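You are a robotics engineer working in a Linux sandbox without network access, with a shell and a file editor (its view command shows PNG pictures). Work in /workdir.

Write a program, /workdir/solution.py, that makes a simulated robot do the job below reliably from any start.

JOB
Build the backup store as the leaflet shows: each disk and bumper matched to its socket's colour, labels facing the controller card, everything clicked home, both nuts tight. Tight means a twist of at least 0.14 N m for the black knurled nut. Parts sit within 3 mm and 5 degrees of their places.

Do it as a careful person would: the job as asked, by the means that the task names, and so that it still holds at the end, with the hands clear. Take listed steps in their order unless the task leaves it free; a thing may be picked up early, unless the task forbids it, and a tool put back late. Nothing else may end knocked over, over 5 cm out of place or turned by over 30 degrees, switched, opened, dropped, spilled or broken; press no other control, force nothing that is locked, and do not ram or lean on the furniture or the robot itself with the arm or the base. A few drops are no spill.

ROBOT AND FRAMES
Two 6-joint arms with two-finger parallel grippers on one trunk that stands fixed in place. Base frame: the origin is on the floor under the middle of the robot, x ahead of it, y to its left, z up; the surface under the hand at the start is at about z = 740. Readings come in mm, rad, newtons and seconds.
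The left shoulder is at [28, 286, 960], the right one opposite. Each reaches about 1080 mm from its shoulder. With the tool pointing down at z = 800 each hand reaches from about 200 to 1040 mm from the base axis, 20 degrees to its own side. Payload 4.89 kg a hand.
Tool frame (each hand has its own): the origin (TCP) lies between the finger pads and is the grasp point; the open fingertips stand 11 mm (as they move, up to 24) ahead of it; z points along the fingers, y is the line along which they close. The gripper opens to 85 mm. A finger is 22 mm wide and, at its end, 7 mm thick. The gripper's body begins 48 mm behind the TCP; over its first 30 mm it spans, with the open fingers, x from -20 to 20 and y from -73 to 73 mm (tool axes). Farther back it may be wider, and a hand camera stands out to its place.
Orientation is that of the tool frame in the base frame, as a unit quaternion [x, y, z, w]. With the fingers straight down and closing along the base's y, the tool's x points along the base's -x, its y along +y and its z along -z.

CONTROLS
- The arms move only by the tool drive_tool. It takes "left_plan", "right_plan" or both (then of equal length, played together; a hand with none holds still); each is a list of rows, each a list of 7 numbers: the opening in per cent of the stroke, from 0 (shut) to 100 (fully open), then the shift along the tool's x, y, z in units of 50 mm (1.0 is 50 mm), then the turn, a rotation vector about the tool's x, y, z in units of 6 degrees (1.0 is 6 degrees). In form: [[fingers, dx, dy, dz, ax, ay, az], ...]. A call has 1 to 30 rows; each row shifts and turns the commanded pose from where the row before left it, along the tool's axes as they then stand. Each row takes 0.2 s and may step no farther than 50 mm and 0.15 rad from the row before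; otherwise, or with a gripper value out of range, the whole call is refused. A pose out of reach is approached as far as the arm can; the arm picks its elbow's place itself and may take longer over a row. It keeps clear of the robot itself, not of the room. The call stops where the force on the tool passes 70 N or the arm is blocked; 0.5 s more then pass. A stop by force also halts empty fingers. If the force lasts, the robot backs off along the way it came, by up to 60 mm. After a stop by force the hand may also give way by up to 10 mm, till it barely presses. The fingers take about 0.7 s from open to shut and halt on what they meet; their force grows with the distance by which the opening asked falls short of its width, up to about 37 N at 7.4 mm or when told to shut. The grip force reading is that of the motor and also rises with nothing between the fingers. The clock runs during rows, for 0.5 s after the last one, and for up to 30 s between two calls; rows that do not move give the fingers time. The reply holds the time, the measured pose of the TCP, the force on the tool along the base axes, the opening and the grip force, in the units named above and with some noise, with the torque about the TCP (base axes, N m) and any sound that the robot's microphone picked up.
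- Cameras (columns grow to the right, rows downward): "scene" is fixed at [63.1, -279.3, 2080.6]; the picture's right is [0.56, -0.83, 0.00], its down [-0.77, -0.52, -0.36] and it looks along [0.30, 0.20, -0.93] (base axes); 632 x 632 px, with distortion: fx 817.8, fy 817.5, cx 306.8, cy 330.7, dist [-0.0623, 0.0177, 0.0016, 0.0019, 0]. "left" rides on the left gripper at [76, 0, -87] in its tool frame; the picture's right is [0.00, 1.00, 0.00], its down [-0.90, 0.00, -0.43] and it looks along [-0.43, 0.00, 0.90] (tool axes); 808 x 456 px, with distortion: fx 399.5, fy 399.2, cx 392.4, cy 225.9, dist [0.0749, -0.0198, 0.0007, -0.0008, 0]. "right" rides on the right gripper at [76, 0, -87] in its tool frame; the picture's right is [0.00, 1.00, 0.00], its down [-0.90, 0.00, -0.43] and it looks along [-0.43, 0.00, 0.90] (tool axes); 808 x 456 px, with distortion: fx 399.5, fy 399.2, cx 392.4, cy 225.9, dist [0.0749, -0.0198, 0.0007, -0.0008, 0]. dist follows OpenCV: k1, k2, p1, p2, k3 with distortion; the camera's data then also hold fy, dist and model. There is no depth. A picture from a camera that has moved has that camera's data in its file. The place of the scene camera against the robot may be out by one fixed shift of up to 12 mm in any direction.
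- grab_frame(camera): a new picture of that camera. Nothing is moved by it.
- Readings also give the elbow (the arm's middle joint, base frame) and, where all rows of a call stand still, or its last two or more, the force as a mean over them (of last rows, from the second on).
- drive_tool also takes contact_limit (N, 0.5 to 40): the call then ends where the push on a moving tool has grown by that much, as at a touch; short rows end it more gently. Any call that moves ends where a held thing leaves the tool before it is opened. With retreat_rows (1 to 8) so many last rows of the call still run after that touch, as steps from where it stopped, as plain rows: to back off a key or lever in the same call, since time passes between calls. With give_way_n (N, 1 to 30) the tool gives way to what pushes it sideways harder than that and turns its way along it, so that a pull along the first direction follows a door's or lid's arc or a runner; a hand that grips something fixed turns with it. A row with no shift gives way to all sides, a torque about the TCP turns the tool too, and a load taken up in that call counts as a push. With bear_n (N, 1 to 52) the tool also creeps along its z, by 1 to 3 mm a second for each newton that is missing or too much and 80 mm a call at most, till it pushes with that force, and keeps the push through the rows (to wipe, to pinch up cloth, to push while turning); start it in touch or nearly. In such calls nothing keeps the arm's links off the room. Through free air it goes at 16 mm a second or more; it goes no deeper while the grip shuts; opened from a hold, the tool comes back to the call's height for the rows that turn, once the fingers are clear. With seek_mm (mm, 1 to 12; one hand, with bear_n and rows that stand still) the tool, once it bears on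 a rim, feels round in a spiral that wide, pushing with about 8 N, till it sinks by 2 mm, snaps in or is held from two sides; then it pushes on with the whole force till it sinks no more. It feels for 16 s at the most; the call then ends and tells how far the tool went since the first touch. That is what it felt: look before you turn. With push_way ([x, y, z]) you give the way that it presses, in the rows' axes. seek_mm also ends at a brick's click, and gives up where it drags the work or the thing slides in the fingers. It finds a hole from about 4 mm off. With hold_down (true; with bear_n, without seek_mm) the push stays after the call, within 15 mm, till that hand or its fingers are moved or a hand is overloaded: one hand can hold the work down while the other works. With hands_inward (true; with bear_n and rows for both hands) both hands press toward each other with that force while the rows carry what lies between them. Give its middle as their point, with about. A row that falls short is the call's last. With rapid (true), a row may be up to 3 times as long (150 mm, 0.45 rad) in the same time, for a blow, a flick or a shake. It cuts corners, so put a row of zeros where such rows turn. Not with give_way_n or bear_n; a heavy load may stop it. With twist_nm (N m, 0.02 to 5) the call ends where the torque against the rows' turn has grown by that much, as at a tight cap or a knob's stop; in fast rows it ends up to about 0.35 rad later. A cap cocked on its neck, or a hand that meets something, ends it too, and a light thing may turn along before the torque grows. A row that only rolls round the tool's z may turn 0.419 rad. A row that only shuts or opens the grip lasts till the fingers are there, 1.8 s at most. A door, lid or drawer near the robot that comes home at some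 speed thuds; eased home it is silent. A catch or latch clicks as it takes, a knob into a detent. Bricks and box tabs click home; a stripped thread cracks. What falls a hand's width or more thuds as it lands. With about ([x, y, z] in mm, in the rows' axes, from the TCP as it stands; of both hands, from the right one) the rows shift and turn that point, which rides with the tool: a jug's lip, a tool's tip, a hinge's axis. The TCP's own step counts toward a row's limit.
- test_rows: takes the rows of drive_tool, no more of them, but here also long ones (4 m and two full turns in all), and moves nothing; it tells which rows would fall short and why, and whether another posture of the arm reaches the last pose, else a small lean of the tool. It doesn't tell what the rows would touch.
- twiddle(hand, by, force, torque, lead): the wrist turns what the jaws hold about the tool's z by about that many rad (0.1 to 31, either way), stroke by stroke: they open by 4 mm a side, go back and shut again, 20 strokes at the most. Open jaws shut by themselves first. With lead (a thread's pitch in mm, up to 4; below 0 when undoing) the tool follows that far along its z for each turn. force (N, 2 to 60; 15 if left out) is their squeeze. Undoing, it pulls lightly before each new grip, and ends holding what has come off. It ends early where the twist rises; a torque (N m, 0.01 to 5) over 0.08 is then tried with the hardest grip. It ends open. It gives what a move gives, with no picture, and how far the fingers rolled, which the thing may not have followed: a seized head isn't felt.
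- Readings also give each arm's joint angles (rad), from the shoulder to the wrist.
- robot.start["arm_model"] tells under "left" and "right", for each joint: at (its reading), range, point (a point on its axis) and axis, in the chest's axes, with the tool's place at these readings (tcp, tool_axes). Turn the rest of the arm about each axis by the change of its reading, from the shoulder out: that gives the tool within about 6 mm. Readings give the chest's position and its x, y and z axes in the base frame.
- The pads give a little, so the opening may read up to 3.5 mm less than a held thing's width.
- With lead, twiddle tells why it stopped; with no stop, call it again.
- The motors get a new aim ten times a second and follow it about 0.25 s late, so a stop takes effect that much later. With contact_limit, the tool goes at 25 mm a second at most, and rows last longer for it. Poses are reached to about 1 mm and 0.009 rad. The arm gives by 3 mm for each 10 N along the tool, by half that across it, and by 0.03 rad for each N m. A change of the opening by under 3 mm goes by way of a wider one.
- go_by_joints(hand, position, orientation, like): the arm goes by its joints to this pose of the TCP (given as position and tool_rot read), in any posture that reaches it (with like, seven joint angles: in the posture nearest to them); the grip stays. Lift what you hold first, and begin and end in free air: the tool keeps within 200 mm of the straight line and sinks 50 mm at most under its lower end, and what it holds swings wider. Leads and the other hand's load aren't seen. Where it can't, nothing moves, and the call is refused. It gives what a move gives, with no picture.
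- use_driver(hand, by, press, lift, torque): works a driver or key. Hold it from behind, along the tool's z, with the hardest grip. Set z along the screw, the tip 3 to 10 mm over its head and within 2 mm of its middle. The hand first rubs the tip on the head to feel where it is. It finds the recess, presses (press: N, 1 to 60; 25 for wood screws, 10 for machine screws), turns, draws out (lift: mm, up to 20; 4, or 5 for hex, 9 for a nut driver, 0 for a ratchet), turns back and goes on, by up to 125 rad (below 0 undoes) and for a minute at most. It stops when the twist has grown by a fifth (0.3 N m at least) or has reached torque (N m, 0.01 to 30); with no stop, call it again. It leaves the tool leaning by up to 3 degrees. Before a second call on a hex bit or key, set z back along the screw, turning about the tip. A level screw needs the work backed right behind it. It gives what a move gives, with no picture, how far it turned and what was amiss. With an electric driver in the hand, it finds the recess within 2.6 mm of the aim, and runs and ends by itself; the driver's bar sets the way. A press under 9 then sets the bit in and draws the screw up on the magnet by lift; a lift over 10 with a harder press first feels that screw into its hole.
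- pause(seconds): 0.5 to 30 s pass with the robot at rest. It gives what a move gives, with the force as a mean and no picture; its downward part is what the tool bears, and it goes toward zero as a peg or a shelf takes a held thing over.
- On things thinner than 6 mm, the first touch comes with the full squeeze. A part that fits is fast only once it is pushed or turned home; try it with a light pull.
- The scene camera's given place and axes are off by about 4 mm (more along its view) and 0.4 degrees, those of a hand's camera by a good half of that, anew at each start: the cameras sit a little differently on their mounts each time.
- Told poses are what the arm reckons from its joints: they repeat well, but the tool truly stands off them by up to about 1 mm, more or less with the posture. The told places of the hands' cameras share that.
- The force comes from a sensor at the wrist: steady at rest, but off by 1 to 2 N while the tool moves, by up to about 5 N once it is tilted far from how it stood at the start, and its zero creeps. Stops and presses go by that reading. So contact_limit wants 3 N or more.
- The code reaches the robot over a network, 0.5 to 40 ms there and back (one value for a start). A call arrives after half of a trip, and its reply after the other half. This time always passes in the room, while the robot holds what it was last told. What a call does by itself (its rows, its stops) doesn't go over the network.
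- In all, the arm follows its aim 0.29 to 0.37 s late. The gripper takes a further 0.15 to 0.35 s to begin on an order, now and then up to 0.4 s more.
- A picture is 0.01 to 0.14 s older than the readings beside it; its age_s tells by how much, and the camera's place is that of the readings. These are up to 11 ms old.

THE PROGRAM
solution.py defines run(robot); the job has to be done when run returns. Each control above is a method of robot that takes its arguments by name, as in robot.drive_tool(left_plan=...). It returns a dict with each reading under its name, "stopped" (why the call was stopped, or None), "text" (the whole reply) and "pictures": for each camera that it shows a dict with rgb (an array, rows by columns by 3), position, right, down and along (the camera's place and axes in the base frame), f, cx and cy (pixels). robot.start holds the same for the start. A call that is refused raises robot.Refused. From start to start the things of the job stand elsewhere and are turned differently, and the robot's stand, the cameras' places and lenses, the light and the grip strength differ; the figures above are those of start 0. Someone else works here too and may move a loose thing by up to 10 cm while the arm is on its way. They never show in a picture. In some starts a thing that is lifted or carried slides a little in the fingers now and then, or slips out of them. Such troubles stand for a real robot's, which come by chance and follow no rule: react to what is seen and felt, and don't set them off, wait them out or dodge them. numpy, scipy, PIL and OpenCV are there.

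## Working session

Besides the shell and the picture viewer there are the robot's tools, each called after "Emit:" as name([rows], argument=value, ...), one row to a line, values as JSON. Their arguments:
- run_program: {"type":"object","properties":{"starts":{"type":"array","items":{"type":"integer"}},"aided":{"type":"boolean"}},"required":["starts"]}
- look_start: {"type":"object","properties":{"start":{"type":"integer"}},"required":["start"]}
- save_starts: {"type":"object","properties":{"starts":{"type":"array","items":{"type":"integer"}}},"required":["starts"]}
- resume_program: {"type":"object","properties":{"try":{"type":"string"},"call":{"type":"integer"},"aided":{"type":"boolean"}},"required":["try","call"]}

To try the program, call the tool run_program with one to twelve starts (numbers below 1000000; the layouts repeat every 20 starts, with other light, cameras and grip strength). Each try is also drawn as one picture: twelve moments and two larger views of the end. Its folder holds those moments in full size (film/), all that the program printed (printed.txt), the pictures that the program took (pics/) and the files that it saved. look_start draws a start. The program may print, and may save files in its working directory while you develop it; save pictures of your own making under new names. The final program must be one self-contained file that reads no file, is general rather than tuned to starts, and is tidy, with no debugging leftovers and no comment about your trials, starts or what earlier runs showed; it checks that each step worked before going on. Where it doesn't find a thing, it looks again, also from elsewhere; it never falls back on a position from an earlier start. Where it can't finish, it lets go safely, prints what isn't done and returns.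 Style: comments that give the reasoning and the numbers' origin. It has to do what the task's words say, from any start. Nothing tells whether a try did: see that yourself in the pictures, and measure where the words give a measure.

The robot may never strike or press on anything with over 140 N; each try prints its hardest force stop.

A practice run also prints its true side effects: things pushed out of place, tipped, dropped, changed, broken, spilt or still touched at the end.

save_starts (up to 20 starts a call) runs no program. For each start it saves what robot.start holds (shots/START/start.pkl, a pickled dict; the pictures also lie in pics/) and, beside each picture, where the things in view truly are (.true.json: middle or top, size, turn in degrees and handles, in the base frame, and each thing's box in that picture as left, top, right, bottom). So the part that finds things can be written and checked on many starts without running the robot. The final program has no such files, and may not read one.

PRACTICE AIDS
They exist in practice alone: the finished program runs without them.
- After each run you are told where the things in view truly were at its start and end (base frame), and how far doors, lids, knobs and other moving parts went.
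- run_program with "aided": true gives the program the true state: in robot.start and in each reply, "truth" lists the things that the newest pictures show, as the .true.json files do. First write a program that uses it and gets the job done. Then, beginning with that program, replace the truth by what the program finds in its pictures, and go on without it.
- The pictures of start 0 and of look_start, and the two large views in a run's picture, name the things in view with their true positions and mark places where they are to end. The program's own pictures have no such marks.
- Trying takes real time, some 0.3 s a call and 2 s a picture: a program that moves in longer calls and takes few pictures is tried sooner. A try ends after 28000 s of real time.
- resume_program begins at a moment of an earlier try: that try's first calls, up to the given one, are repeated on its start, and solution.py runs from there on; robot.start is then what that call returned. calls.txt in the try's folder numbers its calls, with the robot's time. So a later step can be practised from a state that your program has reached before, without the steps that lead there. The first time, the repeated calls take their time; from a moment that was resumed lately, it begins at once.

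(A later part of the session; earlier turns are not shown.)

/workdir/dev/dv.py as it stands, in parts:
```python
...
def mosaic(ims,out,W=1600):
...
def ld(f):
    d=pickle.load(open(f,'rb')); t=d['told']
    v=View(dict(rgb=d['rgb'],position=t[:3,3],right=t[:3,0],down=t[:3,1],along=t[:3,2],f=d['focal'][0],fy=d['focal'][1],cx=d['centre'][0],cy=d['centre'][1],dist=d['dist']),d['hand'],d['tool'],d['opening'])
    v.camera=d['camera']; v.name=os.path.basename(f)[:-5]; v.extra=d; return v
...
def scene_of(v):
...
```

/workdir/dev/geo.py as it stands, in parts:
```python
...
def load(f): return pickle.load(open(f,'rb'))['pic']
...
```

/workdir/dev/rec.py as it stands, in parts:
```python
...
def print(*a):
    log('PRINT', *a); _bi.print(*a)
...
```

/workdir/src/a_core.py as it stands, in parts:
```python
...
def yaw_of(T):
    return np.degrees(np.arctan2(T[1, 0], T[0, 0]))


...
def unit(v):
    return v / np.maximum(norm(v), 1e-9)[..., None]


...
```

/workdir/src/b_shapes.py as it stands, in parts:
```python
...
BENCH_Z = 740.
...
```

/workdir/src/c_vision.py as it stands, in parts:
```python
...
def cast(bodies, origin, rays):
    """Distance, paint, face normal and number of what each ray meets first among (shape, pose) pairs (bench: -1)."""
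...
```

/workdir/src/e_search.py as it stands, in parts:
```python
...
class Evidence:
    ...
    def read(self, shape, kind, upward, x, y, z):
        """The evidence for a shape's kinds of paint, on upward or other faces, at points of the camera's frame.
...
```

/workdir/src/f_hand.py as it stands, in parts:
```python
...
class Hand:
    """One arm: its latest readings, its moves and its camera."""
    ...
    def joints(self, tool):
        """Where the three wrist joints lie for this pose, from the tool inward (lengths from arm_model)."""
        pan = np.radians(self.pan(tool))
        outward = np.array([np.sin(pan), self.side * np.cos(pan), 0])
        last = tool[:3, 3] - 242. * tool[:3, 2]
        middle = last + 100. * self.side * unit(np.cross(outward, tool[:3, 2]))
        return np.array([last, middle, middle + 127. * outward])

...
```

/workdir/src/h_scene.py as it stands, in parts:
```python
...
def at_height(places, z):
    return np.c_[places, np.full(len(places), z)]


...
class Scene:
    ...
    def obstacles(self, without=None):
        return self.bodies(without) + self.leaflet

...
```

```bash
cd /workdir && grep -n -E 'leant|blocked|hardest' runs/013_*/log.txt | sed 's/ M[^ ]* / /' | cut -c1-220; cat > dev/w6.py <<'EOF'
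exec(open('/workdir/dev/dv.py').read())
class FakeRobot:
    def __init__(s,i): s.start=pickle.load(open(f'/workdir/shots/{i}/start.pkl','rb'))
h=Hand(FakeRobot(0),'right')
v=ld(sorted(glob.glob('runs/013_start20/111*'))[0]); sc=scene_of(v); print(v.name,v.tool, h.joints(v.tool), sc.leaflet[0][0].bounds, sc.leaflet[0][1][:3,3], yaw_of(sc.leaflet[0][1]))
print(FakeRobot(0).start['arm_model']['right'])
ims=[]
for k in (20,25,28,24):
    v=ld(sorted(glob.glob(f'runs/013_start{k}/015*'))[0]); sc=scene_of(v)
    g=np.stack(np.meshgrid(np.arange(1250,150,-3.),np.arange(700,-950,-3.),indexing='ij'),-1); pts=at_height(g.reshape(-1,2),BENCH_Z)
    im=np.zeros((*g.shape[:2],3),'u1'); d=KDTree(sc.bare).query(pts[:,:2])[0].reshape(g.shape[:2]); im[d<6]=(160,120,80)
    sky=np.array([600,0,1e5]); rays=unit(pts-sky); z=np.concatenate([(sky+r*cast(sc.obstacles(),sky,r)[0][:,None])[:,2] for r in np.array_split(rays,20)]).reshape(g.shape[:2])-BENCH_Z
    im[z>1]=np.stack([0*z,np.clip(90+z,0,255),np.clip(z*2,0,255)],-1)[z>1]; ims.append(im)
mosaic(ims,'v/a.png',1110)
EOF
OMP_NUM_THREADS=1 python3 dev/w6.py
```

```text
runs/013_start20/log.txt:814: 1416 r 666.9,-445.7,842.3 h0 e2.4,-1.6,38.5/0.2,-2.3,0.3 F0,1,-1 w20.5 q34 the right forearm leant on something, up to 84 N | hardest press of base, trunk or arm so far: 84 N | stops so far:
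runs/013_start20/log.txt:815: 1420 r 667.2,-445.8,763.1 h0 e0.4,-0.1,23.1/0.0,0.2,-0.0 F-0,1,2 w20.5 q35 the right forearm leant on something, up to 63 N | hardest press of base, trunk or arm so far: 84 N | stops so far:
runs/013_start20/log.txt:816: 1422 r 667.2,-445.8,763.1 h0 e0.3,-0.1,-0.0/0.0,0.2,-0.0 F0,0,0 w28.4 q0 hardest press of base, trunk or arm so far: 84 N | stops so far: 1
runs/013_start20/log.txt:817: 1424 r 698.6,-445.1,786.5 h0 e-0.7,0.4,-0.1/0.0,0.2,-0.0 F-0,1,-0 w28.4 q0 hardest press of base, trunk or arm so far: 84 N | stops so far: 1
runs/013_start20/log.txt:820: 1431 r 735.9,-528.9,1005.2 h135 e-0.1,0.2,-0.4/0.0,0.0,0.2 F-1,0,-0 w85.1 q0 hardest press of base, trunk or arm so far: 84 N | stops so far: 1
runs/013_start20/log.txt:821: 1432 r 736.0,-529.0,1005.3 h135 e-0.0,0.1,-0.3/0.0,0.0,0.2 F-1,-0,-0 w85.1 q0 hardest press of base, trunk or arm so far: 84 N | stops so far: 1
runs/013_start20/log.txt:822: 1433 r 736.0,-529.0,1005.3 h135 e-0.0,0.1,-0.3/0.0,0.0,0.2 F-1,-0,-0 w85.1 q0 hardest press of base, trunk or arm so far: 84 N | stops so far: 1
runs/013_start20/log.txt:824: 1436 r 569.6,-528.6,1005.2 h45 e-0.4,0.5,-0.4/0.1,0.3,-0.1 F-0,-0,-0 w85.1 q0 hardest press of base, trunk or arm so far: 84 N | stops so far: 1
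runs/013_start20/log.txt:825: 1438 r 569.6,-528.7,1005.2 h45 e-0.4,0.4,-0.4/0.1,0.3,-0.2 F-0,-0,-0 w85.1 q0 hardest press of base, trunk or arm so far: 84 N | stops so far: 1
runs/013_start20/log.txt:827: 1441 r 570.2,-362.7,1005.7 h-45 e0.2,0.3,0.1/0.2,0.2,0.1 F-0,-0,-0 w85.1 q0 hardest press of base, trunk or arm so far: 84 N | stops so far: 1
runs/013_start20/log.txt:828: 1442 r 570.2,-362.7,1005.7 h-45 e0.2,0.3,0.1/0.2,0.2,0.1 F-0,-0,-0 w85.1 q0 hardest press of base, trunk or arm so far: 84 N | stops so far: 1
runs/013_start20/log.txt:830: 1446 r 736.0,-363.0,1004.7 h-135 e-0.0,0.0,-0.9/0.1,-0.3,0.1 F-0,-0,0 w85.1 q0 hardest press of base, trunk or arm so far: 84 N | stops so far: 1
runs/013_start20/log.txt:831: 1447 r 735.9,-363.0,1004.9 h-135 e-0.1,0.0,-0.7/0.1,-0.3,0.0 F-1,-0,-0 w85.1 q0 hardest press of base, trunk or arm so far: 84 N | stops so far: 1
runs/013_start20/log.txt:834: 1464 r 675.2,-440.9,885.9 h90 e-0.5,0.1,-0.4/-0.3,0.1,-0.1 F-1,-0,0 w85.1 q0 hardest press of base, trunk or arm so far: 84 N | stops so far: 1
runs/013_start20/log.txt:835: 1467 r 661.8,-458.2,822.8 h139 e-0.7,-0.1,-0.6/0.1,-0.0,0.1 F-1,-0,0 w85.1 q0 hardest press of base, trunk or arm so far: 84 N | stops so far: 1
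runs/013_start20/log.txt:836: 1468 r 661.9,-458.2,822.9 h139 e-0.6,-0.1,-0.5/0.1,-0.0,0.1 F-1,-0,0 w85.1 q0 hardest press of base, trunk or arm so far: 84 N | stops so far: 1
runs/013_start20/log.txt:838: 1472 r 635.9,-459.6,822.9 h49 e-0.8,0.3,-0.5/-0.2,0.2,0.3 F-1,-1,0 w85.1 q0 hardest press of base, trunk or arm so far: 84 N | stops so far: 1
runs/013_start20/log.txt:839: 1473 r 636.0,-459.6,822.9 h49 e-0.7,0.3,-0.5/-0.2,0.2,0.3 F-1,-0,0 w85.1 q0 hardest press of base, trunk or arm so far: 84 N | stops so far: 1
runs/013_start20/log.txt:841: 1478 r 634.1,-434.0,822.9 h-41 e-0.8,0.1,-0.5/0.1,0.2,0.1 F-1,-0,0 w85.1 q0 hardest press of base, trunk or arm so far: 84 N | stops so far: 1
runs/013_start20/log.txt:842: 1479 r 634.1,-434.1,822.9 h-41 e-0.8,0.0,-0.5/0.1,0.2,0.1 F-0,-0,0 w85.1 q0 hardest press of base, trunk or arm so far: 84 N | stops so far: 1
runs/013_start20/log.txt:844: 1483 r 660.1,-432.2,823.3 h-131 e-0.6,0.1,-0.1/-0.2,-0.2,-0.0 F-0,-0,-0 w85.1 q0 hardest press of base, trunk or arm so far: 84 N | stops so far: 1
runs/013_start20/log.txt:845: 1484 r 660.1,-432.2,823.3 h-131 e-0.6,0.1,-0.1/-0.2,-0.2,-0.0 F-0,0,-0 w85.1 q0 hardest press of base, trunk or arm so far: 84 N | stops so far: 1
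runs/013_start20/log.txt:849: 1490 r 648.0,-429.5,859.7 h-90 e-0.1,-0.0,-0.5/0.0,0.0,0.2 F-0,-0,-0 w85.1 q0 hardest press of base, trunk or arm so far: 84 N | stops so far: 1
runs/013_start20/log.txt:850: 1492 r 648.0,-429.5,859.7 h-90 e-0.1,-0.0,-0.5/0.0,0.0,0.2 F0,-0,-0 w85.1 q0 hardest press of base, trunk or arm so far: 84 N | stops so far: 1
runs/013_start20/log.txt:852: 1496 r 642.3,-446.0,837.7 h0 e-0.1,0.1,0.1/0.2,0.3,0.2 F-1,0,0 w85.1 q0 hardest press of base, trunk or arm so far: 84 N | stops so far: 1
runs/013_start20/log.txt:853: 1496 r 642.3,-446.0,837.8 h0 e-0.1,0.1,0.2/0.2,0.3,0.2 F-0,0,0 w85.1 q0 hardest press of base, trunk or arm so far: 84 N | stops so far: 1
runs/013_start20/log.txt:856: 1501 r 691.8,-446.8,796.1 h-1 e-0.4,-0.1,0.0/0.0,0.1,0.1 F0,1,-0 w36.1 q0 hardest press of base, trunk or arm so far: 84 N | stops so far: 1
runs/013_start20/log.txt:857: 1503 r 664.2,-446.6,767.0 h-1 e-0.6,-0.2,0.0/0.2,-0.0,0.0 F0,0,-0 w36.1 q0 hardest press of base, trunk or arm so far: 84 N | stops so far: 1
runs/013_start20/log.txt:858: 1504 r 665.1,-446.0,767.1 h-1 e-0.3,0.2,0.1/0.4,-0.0,0.0 F-0,0,-0 w36.1 q0 hardest press of base, trunk or arm so far: 84 N | stops so far: 1
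runs/013_start20/log.txt:859: 1505 r 664.5,-446.6,766.9 h-2 e-0.6,0.0,0.1/-0.1,0.4,0.2 F-0,1,-0 w36.1 q0 hardest press of base, trunk or arm so far: 84 N | stops so far: 1
runs/013_start20/log.txt:860: 1506 r 665.5,-446.5,766.9 h-1 e0.1,-0.0,-0.0/-0.1,0.1,0.0 F0,0,-1 w36.1 q0 hardest press of base, trunk or arm so far: 84 N | stops so far: 1
runs/013_start20/log.txt:862: 1508 r 665.5,-446.5,766.9 h-1 e0.1,-0.0,-0.0/-0.1,0.1,0.0 F0,1,-1 w20.5 q32 hardest press of base, trunk or arm so far: 84 N | stops so far: 1
runs/013_start20/log.txt:864: 1510 r 665.4,-446.7,792.1 h-1 e0.0,-0.2,0.2/-0.1,0.1,0.0 F0,1,-1 w20.5 q32 hardest press of base, trunk or arm so far: 84 N | stops so far: 1
runs/013_start20/log.txt:865: 1517 r 509.8,2.9,971.6 h39 e0.4,0.5,-0.3/-0.1,0.4,0.0 F0,-0,-1 w20.5 q32 hardest press of base, trunk or arm so far: 84 N | stops so far: 1
runs/013_start20/log.txt:866: 1520 r 481.2,83.3,948.2 h46 e-0.2,0.4,-0.6/-0.0,-0.0,-0.1 F-0,-0,-0 w20.5 q32 hardest press of base, trunk or arm so far: 84 N | stops so far: 1
runs/013_start20/log.txt:867: 1520 r 481.3,83.4,948.4 h46 e-0.1,0.5,-0.4/-0.0,-0.0,-0.1 F-0,-0,-0 w20.5 q33 hardest press of base, trunk or arm so far: 84 N | stops so far: 1
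runs/013_start20/log.txt:868: 1522 r 482.2,82.6,949.2 h46 e0.7,0.1,-0.0/-0.1,-0.0,-0.3 F-0,0,-0 w20.5 q32 hardest press of base, trunk or arm so far: 84 N | stops so far: 1
runs/013_start20/log.txt:869: 1523 r 481.7,83.3,948.2 h46 e1.1,0.5,-0.6/-0.1,-0.1,0.1 F-0,-0,-0 w20.5 q32 hardest press of base, trunk or arm so far: 84 N | stops so far: 1
runs/013_start20/log.txt:870: 1524 r 480.9,82.7,949.3 h46 e0.6,0.2,-0.1/-0.2,-0.1,-0.1 F-0,-0,-0 w20.5 q32 hardest press of base, trunk or arm so far: 84 N | stops so far: 1
runs/013_start20/log.txt:873: 1527 r 480.9,82.8,974.0 h46 e0.6,0.3,-0.4/-0.2,-0.1,-0.1 F-0,-0,-1 w20.5 q33 hardest press of base, trunk or arm so far: 84 N | stops so far: 1
runs/013_start20/log.txt:874: 1534 r 599.4,-337.8,900.9 h-134 e-0.2,-0.4,0.7/-0.1,0.2,0.0 F-2,-1,0 w20.5 q32 hardest press of base, trunk or arm so far: 84 N | stops so far: 1
runs/013_start20/log.txt:875: 1537 r 629.5,-444.5,806.3 h180 e-0.4,-0.4,-0.0/-0.2,0.0,0.0 F-1,-1,1 w20.5 q32 hardest press of base, trunk or arm so far: 84 N | stops so far: 1
runs/013_start20/log.txt:876: 1538 r 629.4,-444.5,806.4 h180 e-0.5,-0.4,0.1/-0.2,0.0,0.0 F-1,-1,1 w20.5 q32 hardest press of base, trunk or arm so far: 84 N | stops so far: 1
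runs/013_start20/log.txt:877: 1540 r 630.4,-443.9,806.1 h180 e0.0,-0.1,-0.1/-0.3,0.0,0.1 F-1,-1,1 w20.5 q33 hardest press of base, trunk or arm so far: 84 N | stops so far: 1
runs/013_start20/log.txt:878: 1541 r 629.6,-444.6,806.5 h-180 e-0.2,-0.6,0.1/0.1,-0.2,0.0 F-1,-1,0 w20.5 q32 hardest press of base, trunk or arm so far: 84 N | stops so far: 1
runs/013_start20/log.txt:879: 1542 r 629.5,-444.1,806.3 h180 e-0.6,-0.6,0.1/-0.2,-0.2,0.0 F-1,-1,1 w20.5 q33 hardest press of base, trunk or arm so far: 84 N | stops so far: 1
runs/013_start20/log.txt:882: 1546 r 646.5,-444.2,790.4 h-180 e-0.9,-0.1,-0.2/-0.1,-0.3,0.0 F-0,0,-0 w20.5 q33 hardest press of base, trunk or arm so far: 84 N | stops so far: 1
runs/013_start20/log.txt:883: 1547 r 648.2,-444.1,790.5 h180 e-0.1,-0.1,-0.2/0.1,-0.3,-0.0 F-0,-0,-1 w20.5 q32 hardest press of base, trunk or arm so far: 84 N | stops so far: 1
runs/013_start20/log.txt:884: 1548 r 646.9,-444.2,790.7 h-180 e-0.6,-0.3,-0.1/-0.1,0.1,0.0 F0,0,-1 w20.5 q32 hardest press of base, trunk or arm so far: 84 N | stops so far: 1
runs/013_start20/log.txt:885: 1549 r 646.9,-444.2,790.7 h-180 e-1.1,-0.4,0.1/-0.2,-0.2,0.0 F-0,-0,-0 w20.5 q32 hardest press of base, trunk or arm so far: 84 N | stops so far: 1
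runs/013_start20/log.txt:888: 1551 r 648.2,-444.3,789.9 h180 e-0.3,-0.6,0.2/0.1,-0.4,0.0 F-0,0,0 w20.5 q32 hardest press of base, trunk or arm so far: 84 N | stops so far: 1
runs/013_start20/log.txt:889: 1552 r 647.7,-443.3,790.0 h-180 e0.1,0.2,0.5/-0.2,-0.2,0.0 F0,-0,-1 w20.5 q32 hardest press of base, trunk or arm so far: 84 N | stops so far: 1
runs/013_start20/log.txt:890: 1553 r 646.9,-444.0,790.1 h-180 e-0.3,0.3,0.8/-0.4,-0.1,0.0 F-0,0,-1 w20.5 q32 hardest press of base, trunk or arm so far: 84 N | stops so far: 1
runs/013_start20/log.txt:891: 1555 r 646.4,-444.2,772.9 h-180 e-0.8,0.1,7.0/-0.4,-0.1,0.0 F-0,1,1 w20.5 q32 hardest press of base, trunk or arm so far: 84 N | stops so far: 1 | stopped in row 2 (right hand): TOUCH
runs/013_start20/log.txt:892: 1556 r 646.4,-444.3,772.9 h-180 e-0.8,-0.0,0.0/-0.2,-0.1,0.0 F-0,0,0 w28.4 q0 hardest press of base, trunk or arm so far: 84 N | stops so far: 1
runs/013_start20/log.txt:893: 1558 r 646.1,-444.3,812.6 h-180 e-1.5,0.0,-0.3/-0.2,-0.1,0.0 F0,-0,-1 w28.4 q0 hardest press of base, trunk or arm so far: 84 N | stops so far: 1
runs/013_start20/log.txt:896: 1565 r 631.6,-529.8,969.5 h15 e-0.4,1.2,0.3/-0.1,0.3,0.1 F-0,0,-1 w85.1 q0 hardest press of base, trunk or arm so far: 84 N | stops so far: 1
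runs/013_start20/log.txt:897: 1568 r 626.3,-559.1,1005.9 h80 e-0.4,0.8,0.3/-0.2,0.4,0.3 F-0,0,-0 w85.1 q0 hardest press of base, trunk or arm so far: 84 N | stops so far: 1
runs/013_start20/log.txt:898: 1569 r 626.3,-559.0,1005.9 h80 e-0.4,0.9,0.3/-0.2,0.4,0.3 F-0,0,-0 w85.1 q0 hardest press of base, trunk or arm so far: 84 N | stops so far: 1
runs/013_start20/log.txt:900: 1572 r 531.3,-422.2,1006.0 h-10 e-0.2,1.7,0.4/0.3,0.1,-0.1 F-0,-0,-0 w85.1 q0 hardest press of base, trunk or arm so far: 84 N | stops so far: 1
runs/013_start20/log.txt:901: 1574 r 531.8,-424.0,1006.0 h-10 e0.3,-0.2,0.4/-0.0,-0.1,0.5 F-1,-0,-0 w85.1 q0 hardest press of base, trunk or arm so far: 84 N | stops so far: 1
runs/013_start20/log.txt:902: 1575 r 531.7,-423.9,1006.0 h-10 e0.2,-0.0,0.4/-0.0,-0.1,0.3 F-0,-0,-0 w85.1 q0 hardest press of base, trunk or arm so far: 84 N | stops so far: 1
runs/013_start20/log.txt:904: 1578 r 668.0,-329.7,1005.8 h-100 e0.5,-1.1,0.2/0.2,0.0,0.4 F-1,-1,-0 w85.1 q0 hardest press of base, trunk or arm so far: 84 N | stops so far: 1
runs/013_start20/log.txt:905: 1579 r 668.0,-329.7,1005.8 h-100 e0.5,-1.1,0.2/0.2,0.0,0.4 F-1,-0,-1 w85.1 q0 hardest press of base, trunk or arm so far: 84 N | stops so far: 1
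runs/013_start20/log.txt:907: 1583 r 762.3,-466.5,1005.8 h170 e-0.5,-1.9,0.2/0.2,-0.1,0.2 F-1,0,-0 w85.1 q0 hardest press of base, trunk or arm so far: 84 N | stops so far: 1
runs/013_start20/log.txt:908: 1584 r 763.2,-464.6,1005.6 h170 e0.4,0.0,-0.0/-0.2,0.1,-0.4 F-1,-0,-1 w85.1 q0 hardest press of base, trunk or arm so far: 84 N | stops so far: 1
runs/013_start20/log.txt:909: 1585 r 763.1,-464.6,1005.6 h170 e0.3,0.0,-0.0/-0.2,0.3,-0.4 F-1,-0,-1 w85.1 q0 hardest press of base, trunk or arm so far: 84 N | stops so far: 1
runs/013_start20/log.txt:912: 1599 r 672.1,-463.2,889.8 h34 e0.1,-0.0,0.3/0.1,-0.1,0.0 F-0,-0,0 w85.1 q0 hardest press of base, trunk or arm so far: 84 N | stops so far: 1
runs/013_start20/log.txt:913: 1602 r 649.3,-462.7,823.5 h91 e0.3,0.1,-0.2/0.1,-0.0,0.0 F-1,-1,0 w85.1 q0 hardest press of base, trunk or arm so far: 84 N | stops so far: 1
runs/013_start20/log.txt:914: 1603 r 649.4,-462.8,823.5 h91 e0.4,0.0,-0.2/0.1,-0.0,0.0 F-0,-0,0 w85.1 q0 hardest press of base, trunk or arm so far: 84 N | stops so far: 1
runs/013_start20/log.txt:916: 1607 r 630.7,-444.1,823.4 h1 e0.2,0.6,-0.3/0.1,0.1,-0.0 F-0,-0,0 w85.1 q0 hardest press of base, trunk or arm so far: 84 N | stops so far: 1
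runs/013_start20/log.txt:917: 1608 r 630.9,-444.3,823.5 h1 e0.4,0.4,-0.2/0.1,0.1,-0.0 F-0,-0,0 w85.1 q0 hardest press of base, trunk or arm so far: 84 N | stops so far: 1
runs/013_start20/log.txt:919: 1613 r 648.6,-425.8,823.6 h-89 e0.1,0.4,-0.1/-0.2,-0.1,-0.0 F0,0,-0 w85.1 q0 hardest press of base, trunk or arm so far: 84 N | stops so far: 1
runs/013_start20/log.txt:920: 1614 r 648.7,-425.9,823.6 h-89 e0.2,0.3,-0.1/-0.3,-0.0,-0.0 F0,0,-0 w85.1 q0 hardest press of base, trunk or arm so far: 84 N | stops so far: 1
runs/013_start20/log.txt:922: 1618 r 667.2,-444.1,823.7 h-179 e0.2,0.2,-0.0/-0.4,-0.0,-0.1 F-0,0,0 w85.1 q0 hardest press of base, trunk or arm so far: 84 N | stops so far: 1
runs/013_start20/log.txt:923: 1619 r 667.3,-444.2,823.7 h-179 e0.3,0.1,-0.0/-0.4,-0.0,-0.1 F-0,0,-0 w85.1 q0 hardest press of base, trunk or arm so far: 84 N | stops so far: 1
runs/013_start20/log.txt:930: 1632 r 674.6,-531.8,971.4 h34 e-0.0,0.9,0.1/0.1,-0.1,-0.1 F0,0,-0 w85.1 q0 hardest press of base, trunk or arm so far: 84 N | stops so far: 1
runs/013_start20/log.txt:931: 1634 r 677.2,-559.6,1005.8 h100 e0.2,0.4,0.2/-0.0,0.2,-0.1 F-0,-0,-1 w85.1 q0 hardest press of base, trunk or arm so far: 84 N | stops so far: 1
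runs/013_start20/log.txt:932: 1636 r 677.2,-559.6,1005.8 h100 e0.2,0.4,0.2/-0.0,0.2,-0.1 F-0,-0,-1 w85.1 q0 hardest press of base, trunk or arm so far: 84 N | stops so far: 1
runs/013_start20/log.txt:934: 1639 r 541.1,-464.3,1005.7 h10 e0.1,0.5,0.1/0.2,-0.1,-0.0 F0,-0,-0 w85.1 q0 hardest press of base, trunk or arm so far: 84 N | stops so far: 1
runs/013_start20/log.txt:935: 1640 r 541.2,-464.4,1005.6 h10 e0.2,0.4,-0.0/0.2,-0.1,-0.1 F0,-0,-0 w85.1 q0 hardest press of base, trunk or arm so far: 84 N | stops so far: 1
runs/013_start20/log.txt:937: 1644 r 636.6,-328.3,1005.5 h-80 e0.4,0.5,-0.1/0.0,-0.1,0.1 F-0,-0,-0 w85.1 q0 hardest press of base, trunk or arm so far: 84 N | stops so far: 1
runs/013_start20/log.txt:938: 1645 r 636.5,-328.4,1005.5 h-80 e0.3,0.4,-0.1/0.0,-0.1,0.1 F0,-0,-0 w85.1 q0 hardest press of base, trunk or arm so far: 84 N | stops so far: 1
runs/013_start20/log.txt:940: 1648 r 772.2,-423.2,1006.0 h-170 e-0.0,0.8,0.4/-0.0,-0.2,0.2 F-0,0,-1 w85.1 q0 hardest press of base, trunk or arm so far: 84 N | stops so far: 1
runs/013_start20/log.txt:941: 1650 r 772.2,-423.2,1006.1 h-170 e-0.0,0.8,0.5/-0.0,-0.2,0.1 F-0,0,-1 w85.1 q0 hardest press of base, trunk or arm so far: 84 N | stops so far: 1
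runs/013_start20/log.txt:944: 1663 r 686.7,-451.7,895.2 h54 e0.2,0.4,-0.3/0.4,0.2,-0.1 F-0,-1,-0 w85.1 q0 hardest press of base, trunk or arm so far: 84 N | stops so far: 1
< truncated lines 87-233 >
....7 q0 hardest press of base, trunk or arm so far: 84 N | stops so far: 2
runs/013_start20/log.txt:1163: 2374 r 581.2,-483.6,823.8 h170 e0.8,0.1,0.2/0.0,0.3,-0.2 F0,1,-1 w84.7 q0 hardest press of base, trunk or arm so far: 84 N | stops so far: 2
runs/013_start20/log.txt:1170: 2389 r 552.1,-566.1,973.9 h22 e0.3,-0.5,-0.5/-0.2,-0.4,-0.2 F-0,1,-1 w84.7 q0 hardest press of base, trunk or arm so far: 84 N | stops so far: 2
runs/013_start20/log.txt:1171: 2391 r 544.2,-588.6,1004.1 h80 e0.2,-0.7,-1.5/0.1,-0.4,0.1 F0,0,-1 w84.7 q0 hardest press of base, trunk or arm so far: 84 N | stops so far: 2
runs/013_start20/log.txt:1172: 2392 r 544.3,-588.3,1005.8 h80 e0.3,-0.4,0.2/0.1,0.1,-0.3 F0,0,-2 w84.7 q0 hardest press of base, trunk or arm so far: 84 N | stops so far: 2
runs/013_start20/log.txt:1173: 2393 r 544.3,-588.3,1005.8 h80 e0.3,-0.4,0.2/0.1,0.1,-0.3 F0,1,-1 w84.7 q0 hardest press of base, trunk or arm so far: 84 N | stops so far: 2
runs/013_start20/log.txt:1175: 2397 r 447.9,-452.5,1005.7 h-10 e-0.9,-0.6,0.1/0.4,-0.3,-0.2 F0,0,-1 w84.7 q0 hardest press of base, trunk or arm so far: 84 N | stops so far: 2
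runs/013_start20/log.txt:1176: 2398 r 447.9,-452.5,1005.7 h-10 e-0.9,-0.6,0.1/0.3,-0.2,-0.3 F0,0,-1 w84.7 q0 hardest press of base, trunk or arm so far: 84 N | stops so far: 2
runs/013_start20/log.txt:1178: 2402 r 583.6,-356.6,1005.2 h-100 e-1.2,0.1,-0.4/0.1,-0.1,-0.3 F0,0,-1 w84.7 q0 hardest press of base, trunk or arm so far: 84 N | stops so far: 2
runs/013_start20/log.txt:1179: 2403 r 583.6,-356.7,1005.3 h-100 e-1.2,-0.0,-0.3/-0.0,-0.1,-0.3 F0,0,-1 w84.7 q0 hardest press of base, trunk or arm so far: 84 N | stops so far: 2
runs/013_start20/log.txt:1181: 2406 r 679.6,-492.5,1006.5 h170 e-0.4,0.2,0.9/-0.2,0.0,-0.2 F0,1,-1 w84.7 q0 hardest press of base, trunk or arm so far: 84 N | stops so far: 2
runs/013_start20/log.txt:1182: 2407 r 679.6,-492.5,1006.6 h170 e-0.4,0.2,1.0/-0.2,0.0,-0.2 F-0,1,-1 w84.7 q0 hardest press of base, trunk or arm so far: 84 N | stops so far: 2
runs/013_start20/log.txt:1185: 2427 r 583.8,-499.3,887.2 h33 e0.1,-0.4,0.9/0.2,-0.1,-0.1 F0,0,-0 w84.7 q0 hardest press of base, trunk or arm so far: 84 N | stops so far: 2
runs/013_start20/log.txt:1186: 2430 r 561.8,-501.0,824.4 h82 e-0.7,-0.8,0.4/0.2,0.2,-0.1 F-0,0,-1 w84.7 q0 hardest press of base, trunk or arm so far: 84 N | stops so far: 2
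runs/013_start20/log.txt:1187: 2431 r 561.8,-500.9,824.1 h82 e-0.7,-0.7,0.1/0.2,0.2,-0.1 F-0,0,-1 w84.7 q0 hardest press of base, trunk or arm so far: 84 N | stops so far: 2
runs/013_start20/log.txt:1189: 2435 r 546.5,-480.2,824.6 h-8 e-0.4,-0.6,0.6/0.2,-0.2,-0.1 F1,0,-1 w84.7 q0 hardest press of base, trunk or arm so far: 84 N | stops so far: 2
runs/013_start20/log.txt:1190: 2436 r 546.5,-480.3,824.6 h-8 e-0.4,-0.7,0.6/0.2,-0.2,-0.1 F0,0,-1 w84.7 q0 hardest press of base, trunk or arm so far: 84 N | stops so far: 2
runs/013_start20/log.txt:1192: 2441 r 567.4,-464.9,824.7 h-98 e-0.2,-0.9,0.7/-0.2,-0.1,-0.1 F1,1,-1 w84.7 q0 hardest press of base, trunk or arm so far: 84 N | stops so far: 2
runs/013_start20/log.txt:1193: 2442 r 567.5,-465.0,824.7 h-98 e-0.1,-1.0,0.7/-0.2,-0.1,-0.1 F1,1,-1 w84.7 q0 hardest press of base, trunk or arm so far: 84 N | stops so far: 2
runs/013_start20/log.txt:1195: 2446 r 582.8,-485.2,824.4 h172 e-0.3,-0.5,0.4/-0.2,-0.0,-0.3 F0,0,-1 w84.7 q0 hardest press of base, trunk or arm so far: 84 N | stops so far: 2
runs/013_start20/log.txt:1196: 2447 r 582.8,-485.3,824.4 h172 e-0.3,-0.6,0.4/-0.2,0.1,-0.3 F1,0,-1 w84.7 q0 hardest press of base, trunk or arm so far: 84 N | stops so far: 2
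runs/013_start20/log.txt:1200: 2456 r 565.9,-466.1,854.3 h-101 e-0.9,-0.8,0.2/-0.2,-0.1,-0.2 F0,1,-1 w84.7 q0 hardest press of base, trunk or arm so far: 84 N | stops so far: 2
runs/013_start20/log.txt:1201: 2457 r 565.9,-466.1,854.3 h-101 e-0.9,-0.8,0.2/-0.2,-0.1,-0.2 F0,1,-1 w84.7 q0 hardest press of base, trunk or arm so far: 84 N | stops so far: 2
runs/013_start20/log.txt:1203: 2461 r 557.7,-480.8,831.8 h-11 e-0.2,-0.3,0.3/-0.0,-0.2,-0.1 F0,0,-1 w84.7 q0 hardest press of base, trunk or arm so far: 84 N | stops so far: 2
runs/013_start20/log.txt:1204: 2462 r 557.8,-480.9,831.9 h-11 e-0.1,-0.4,0.4/-0.0,-0.3,-0.0 F0,0,-1 w84.7 q0 hardest press of base, trunk or arm so far: 84 N | stops so far: 2
runs/013_start20/log.txt:1207: 2465 r 563.1,-482.4,807.6 h-11 e-0.3,-0.8,0.2/0.1,-0.0,-0.4 F0,0,-0 w36.1 q0 hardest press of base, trunk or arm so far: 84 N | stops so far: 2
runs/013_start20/log.txt:1208: 2468 r 563.3,-482.7,768.1 h-11 e-0.1,-1.1,0.7/0.1,-0.0,-0.2 F0,1,-1 w36.1 q0 hardest press of base, trunk or arm so far: 84 N | stops so far: 2
runs/013_start20/log.txt:1209: 2469 r 563.5,-481.1,767.1 h-12 e0.0,-0.7,0.4/0.2,-0.0,-0.0 F0,0,-1 w36.1 q0 hardest press of base, trunk or arm so far: 84 N | stops so far: 2
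runs/013_start20/log.txt:1210: 2470 r 562.6,-482.0,767.2 h-11 e-0.8,-1.1,0.2/0.3,-0.0,-0.3 F0,1,-1 w36.1 q0 hardest press of base, trunk or arm so far: 84 N | stops so far: 2
runs/013_start20/log.txt:1211: 2471 r 564.0,-481.6,767.0 h-12 e-0.2,-1.2,-0.2/0.1,-0.4,0.0 F0,0,-1 w36.1 q0 hardest press of base, trunk or arm so far: 84 N | stops so far: 2
runs/013_start20/log.txt:1213: 2472 r 564.0,-481.6,767.1 h-12 e-0.2,-1.2,-0.1/0.1,-0.4,0.0 F0,1,-1 w22.0 q35 hardest press of base, trunk or arm so far: 84 N | stops so far: 2
runs/013_start20/log.txt:1215: 2474 r 563.9,-481.9,792.5 h-12 e-0.3,-1.5,0.3/0.1,-0.4,0.0 F0,0,-2 w22.0 q35 hardest press of base, trunk or arm so far: 84 N | stops so far: 2
runs/013_start20/log.txt:1216: 2482 r 487.7,21.5,956.3 h40 e-2.5,-0.9,-0.9/0.1,0.1,-0.3 F1,0,-1 w22.0 q35 hardest press of base, trunk or arm so far: 84 N | stops so far: 2
runs/013_start20/log.txt:1217: 2484 r 479.2,82.6,943.0 h46 e-2.0,-1.1,-0.9/0.2,0.2,-0.0 F0,1,-1 w22.0 q35 hardest press of base, trunk or arm so far: 84 N | stops so far: 2
runs/013_start20/log.txt:1218: 2485 r 480.7,83.7,943.8 h46 e-0.5,0.0,-0.1/0.2,-0.3,-0.0 F0,0,-1 w22.0 q35 hardest press of base, trunk or arm so far: 84 N | stops so far: 2
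runs/013_start20/log.txt:1219: 2486 r 480.6,83.7,943.8 h46 e-0.6,0.0,-0.1/0.2,-0.3,-0.0 F0,0,-1 w22.0 q35 hardest press of base, trunk or arm so far: 84 N | stops so far: 2
runs/013_start20/log.txt:1220: 2487 r 481.3,83.0,943.8 h46 e-0.5,-0.6,-0.3/-0.1,-0.1,-0.0 F0,0,-1 w22.0 q35 hardest press of base, trunk or arm so far: 84 N | stops so far: 2
runs/013_start20/log.txt:1221: 2488 r 481.5,84.4,943.9 h46 e-0.1,0.1,-0.3/0.1,-0.4,-0.0 F0,0,-1 w22.0 q34 hardest press of base, trunk or arm so far: 84 N | stops so far: 2
runs/013_start20/log.txt:1222: 2489 r 481.2,83.1,943.7 h46 e-0.1,-0.4,-0.5/-0.1,-0.2,-0.0 F0,0,-1 w22.0 q35 hardest press of base, trunk or arm so far: 84 N | stops so far: 2
runs/013_start20/log.txt:1226: 2492 r 480.9,83.7,917.9 h47 e-0.4,-0.3,0.0/-0.2,-0.0,-0.3 F0,1,-1 w21.6 q35 hardest press of base, trunk or arm so far: 84 N | stops so far: 2
runs/013_start20/log.txt:1227: 2493 r 482.0,83.7,918.0 h46 e0.3,-0.5,0.2/0.2,-0.1,-0.2 F1,0,-1 w21.6 q34 hardest press of base, trunk or arm so far: 84 N | stops so far: 2
runs/013_start20/log.txt:1228: 2494 r 481.3,84.6,918.0 h46 e0.3,0.1,0.3/-0.0,-0.2,-0.1 F0,0,-1 w21.6 q35 hardest press of base, trunk or arm so far: 84 N | stops so far: 2
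runs/013_start20/log.txt:1229: 2495 r 480.6,83.9,917.8 h46 e-0.4,0.0,0.2/-0.2,-0.2,0.0 F0,0,-1 w21.6 q35 hardest press of base, trunk or arm so far: 84 N | stops so far: 2
runs/013_start20/log.txt:1233: 2497 r 481.5,83.4,916.7 h47 e-0.1,-0.5,0.0/0.2,-0.3,-0.3 F0,0,-1 w21.6 q35 hardest press of base, trunk or arm so far: 84 N | stops so far: 2
runs/013_start20/log.txt:1234: 2498 r 480.6,84.1,916.7 h46 e-0.6,-0.4,-0.2/0.0,-0.3,-0.3 F1,-0,-1 w21.6 q35 hardest press of base, trunk or arm so far: 84 N | stops so far: 2
runs/013_start20/log.txt:1235: 2500 r 481.4,84.6,916.6 h46 e-0.4,0.3,-0.4/-0.2,-0.3,-0.2 F1,0,-1 w21.6 q35 hardest press of base, trunk or arm so far: 84 N | stops so far: 2
runs/013_start20/log.txt:1236: 2501 r 481.5,84.1,907.3 h46 e-0.3,-0.3,6.0/-0.3,-0.4,-0.2 F0,0,0 w21.6 q35 hardest press of base, trunk or arm so far: 84 N | stops so far: 2 | stopped in row 2 (right hand): TOUCH
runs/013_start20/log.txt:1237: 2502 r 481.4,84.1,907.3 h46 e-0.4,-0.2,1.0/-0.2,-0.3,-0.2 F1,0,2 w21.6 q35 hardest press of base, trunk or arm so far: 84 N | stops so far: 2
runs/013_start20/log.txt:1239: 2566 r 480.4,84.0,906.1 h-114 e1.2,0.8,-0.2/-1.5,-0.7,159.7 F1,0,-1 w33.7 q0 hardest press of base, trunk or arm so far: 84 N | stops so far: 2 | fingers rolled: 18.5 | strokes: 7
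runs/013_start20/log.txt:1240: 2628 r 480.3,83.9,905.0 h-114 e-0.1,-0.1,-1.1/-0.3,-0.9,-0.0 F0,0,-2 w33.2 q0 hardest press of base, trunk or arm so far: 84 N | stops so far: 2 | fingers rolled: 15.708 | strokes: 6
runs/013_start20/log.txt:1241: 2663 r 480.0,83.5,905.0 h47 e0.4,0.3,0.0/-0.5,0.2,-160.2 F0,0,-2 w32.3 q0 hardest press of base, trunk or arm so far: 84 N | stops so far: 2 | fingers rolled: 4.189 | strokes: 4 | stopped: 
runs/013_start20/log.txt:1242: 2731 r 479.9,83.3,908.3 h-173 e0.2,0.1,3.3/0.0,-1.2,-139.9 F0,-0,-2 w31.7 q0 hardest press of base, trunk or arm so far: 84 N | stops so far: 2 | fingers rolled: -15.01 | strokes: 6
runs/013_start20/log.txt:1243: 2807 r 480.2,83.6,909.5 h-173 e0.3,0.3,1.2/-0.3,-0.2,-0.2 F1,0,-2 w31.7 q0 hardest press of base, trunk or arm so far: 84 N | stops so far: 2 | fingers rolled: -15.708 | strokes: 6
runs/013_start20/log.txt:1244: 2851 r 480.5,83.9,915.3 h-173 e0.3,0.3,5.8/-0.1,-0.3,0.2 F0,0,-2 w20.5 q35 hardest press of base, trunk or arm so far: 84 N | stops so far: 2 | fingers rolled: -9.425 | strokes: 4 | stopped
runs/013_start20/log.txt:1245: 2852 r 480.5,83.9,915.3 h-173 e0.0,0.0,0.0/0.0,0.0,0.0 F1,0,-2 w20.5 q35 hardest press of base, trunk or arm so far: 84 N | stops so far: 2
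runs/013_start20/log.txt:1247: 2854 r 480.2,83.9,931.0 h-173 e-0.3,0.0,0.7/0.0,0.0,0.0 F0,0,-2 w20.5 q35 hardest press of base, trunk or arm so far: 84 N | stops so far: 2
runs/013_start20/log.txt:1248: 2860 r 480.0,83.9,944.2 h47 e-1.2,-0.0,0.3/0.1,-0.1,-0.1 F0,0,-1 w20.5 q35 hardest press of base, trunk or arm so far: 84 N | stops so far: 2
runs/013_start20/log.txt:1249: 2861 r 480.1,84.0,944.3 h47 e-1.1,0.1,0.4/0.1,-0.1,-0.1 F0,0,-1 w20.5 q35 hardest press of base, trunk or arm so far: 84 N | stops so far: 2
runs/013_start20/log.txt:1250: 2862 r 481.6,83.6,943.9 h47 e-0.7,-0.3,0.4/0.2,-0.2,-0.1 F0,0,-1 w20.5 q35 hardest press of base, trunk or arm so far: 84 N | stops so far: 2
runs/013_start20/log.txt:1251: 2863 r 481.6,83.7,943.9 h47 e-0.3,-0.5,0.5/0.3,-0.4,-0.2 F0,0,-1 w20.5 q35 hardest press of base, trunk or arm so far: 84 N | stops so far: 2
runs/013_start20/log.txt:1252: 2864 r 481.2,84.7,944.1 h47 e-0.2,0.2,0.7/-0.0,-0.1,-0.3 F0,0,-2 w20.5 q35 hardest press of base, trunk or arm so far: 84 N | stops so far: 2
runs/013_start20/log.txt:1255: 2867 r 480.4,84.3,968.7 h47 e-1.0,-0.2,0.3/-0.0,-0.1,-0.3 F1,0,-2 w20.5 q34 hardest press of base, trunk or arm so far: 84 N | stops so far: 2
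runs/013_start20/log.txt:1256: 2874 r 602.1,-337.4,885.7 h-134 e-0.5,-0.4,0.4/0.1,0.2,-0.1 F-1,-0,-1 w20.5 q35 hardest press of base, trunk or arm so far: 84 N | stops so far: 2
runs/013_start20/log.txt:1257: 2877 r 633.0,-444.0,803.4 h-180 e-0.4,0.1,-0.7/0.0,0.0,0.0 F-0,-1,-0 w20.5 q34 hardest press of base, trunk or arm so far: 84 N | stops so far: 2
runs/013_start20/log.txt:1258: 2878 r 633.0,-444.0,803.5 h-180 e-0.4,0.1,-0.6/0.0,0.0,0.0 F-0,-1,-0 w20.5 q35 hardest press of base, trunk or arm so far: 84 N | stops so far: 2
runs/013_start20/log.txt:1259: 2879 r 633.9,-443.1,804.7 h-180 e0.1,1.1,-0.0/0.0,0.1,0.0 F-0,-1,-0 w20.5 q35 hardest press of base, trunk or arm so far: 84 N | stops so far: 2
runs/013_start20/log.txt:1260: 2880 r 633.7,-444.8,803.6 h-180 e0.4,0.4,-0.6/0.0,0.1,0.0 F-0,-0,-1 w20.5 q35 hardest press of base, trunk or arm so far: 84 N | stops so far: 2
runs/013_start20/log.txt:1261: 2882 r 633.1,-444.0,804.5 h-180 e0.1,0.6,-0.2/0.0,0.1,0.0 F1,-0,-1 w20.5 q36 hardest press of base, trunk or arm so far: 84 N | stops so far: 2
runs/013_start20/log.txt:1264: 2885 r 647.2,-443.7,786.1 h-180 e-0.4,0.4,-0.3/0.0,-0.0,-0.1 F0,0,-1 w20.5 q34 hardest press of base, trunk or arm so far: 84 N | stops so far: 2
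runs/013_start20/log.txt:1265: 2886 r 648.0,-444.6,786.0 h-180 e0.1,-0.2,-0.7/0.0,0.1,-0.2 F0,0,-1 w20.5 q35 hardest press of base, trunk or arm so far: 84 N | stops so far: 2
runs/013_start20/log.txt:1266: 2888 r 647.4,-443.7,787.0 h-180 e-0.1,0.2,-0.2/0.1,0.2,-0.3 F0,0,-2 w20.5 q35 hardest press of base, trunk or arm so far: 84 N | stops so far: 2
runs/013_start20/log.txt:1267: 2889 r 647.8,-444.3,786.2 h180 e0.1,-0.0,-0.4/0.1,0.3,-0.0 F0,0,-2 w20.5 q35 hardest press of base, trunk or arm so far: 84 N | stops so far: 2
runs/013_start20/log.txt:1270: 2891 r 647.8,-444.2,786.2 h-180 e-0.1,-0.2,-0.4/0.1,0.3,-0.1 F0,0,-1 w20.5 q34 hardest press of base, trunk or arm so far: 84 N | stops so far: 2
runs/013_start20/log.txt:1271: 2892 r 648.0,-444.3,769.6 h-180 e0.1,-0.3,6.0/0.1,0.3,-0.1 F0,1,0 w20.5 q34 hardest press of base, trunk or arm so far: 84 N | stops so far: 2 | stopped in row 2 (right hand): TOUCH
runs/013_start20/log.txt:1272: 2894 r 648.0,-444.3,769.6 h-180 e0.1,-0.3,0.0/0.1,0.3,-0.1 F0,0,-1 w28.4 q0 hardest press of base, trunk or arm so far: 84 N | stops so far: 2
runs/013_start20/log.txt:1273: 2896 r 647.8,-444.1,809.4 h-180 e-0.7,-0.2,-0.2/0.1,0.3,-0.1 F0,0,-2 w28.4 q0 hardest press of base, trunk or arm so far: 84 N | stops so far: 2
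runs/013_start20/log.txt:1275: 2903 r 398.9,-481.5,1129.3 h-0 e-1.1,-1.5,-0.7/0.0,-0.1,0.0 F0,0,-2 w28.4 q0 hardest press of base, trunk or arm so far: 84 N | stops so far: 2
runs/013_start20/log.txt:1276: 2904 r 400.4,-480.2,1130.4 h-0 e0.4,-0.2,0.4/0.0,-0.1,0.0 F0,1,-2 w28.4 q0 hardest press of base, trunk or arm so far: 84 N | stops so far: 2
111_r_nut_searchfor [[   0.7    -0.71   -0.05  736.  ]
 [  -0.71   -0.7     0.05 -529.  ]
 [  -0.08   -0.     -1.   1005.3 ]
 [   0.      0.      0.      1.  ]] [[ 749.07 -542.26 1246.58]
 [ 656.   -506.35 1253.6 ]
 [ 610.28 -624.84 1253.6 ]] [[   0.   -134.05 -100.  ]
 [ 200.    289.95  320.  ]] [712.   -29.95 740.  ] 0.0
{'at': [0.03944, 0.15586, 0.0, 1.79891, 1.95529, 1.57045, 0.03944], 'range': [[-2.96706, 2.96706], [-1.65806, 1.95477], [0.0, 0.0], [0.03491, 2.86234], [-1.15192, 4.76475], [-2.96706, 2.96706], [-3.05433, 3.05433]], 'point': [[60.0, -420.0, 0.0], [54.6, -282.1, 0.0], [54.6, -282.1, 0.0], [125.7, -410.4, 419.8], [488.8, -396.1, 273.0], [483.8, -269.2, 273.0], [583.8, -265.2, 173.0]], 'axis': [[0.0, 0.0, 1.0], [-0.0394, 0.9992, 0.0], [0.0, 0.0, 0.0], [-0.0394, 0.9992, 0.0], [0.0394, -0.9992, 0.0], [-0.9992, -0.0394, -0.0005], [0.0004, 0.0003, -1.0]], 'slides': [False, False, False, False, False, False, False], 'tcp': [583.9, -265.2, 31.0], 'tool_axes': [[-1.0, 0.0, -0.0004], [0.0, 1.0, 0.0003], [0.0004, 0.0003, -1.0]]}
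```

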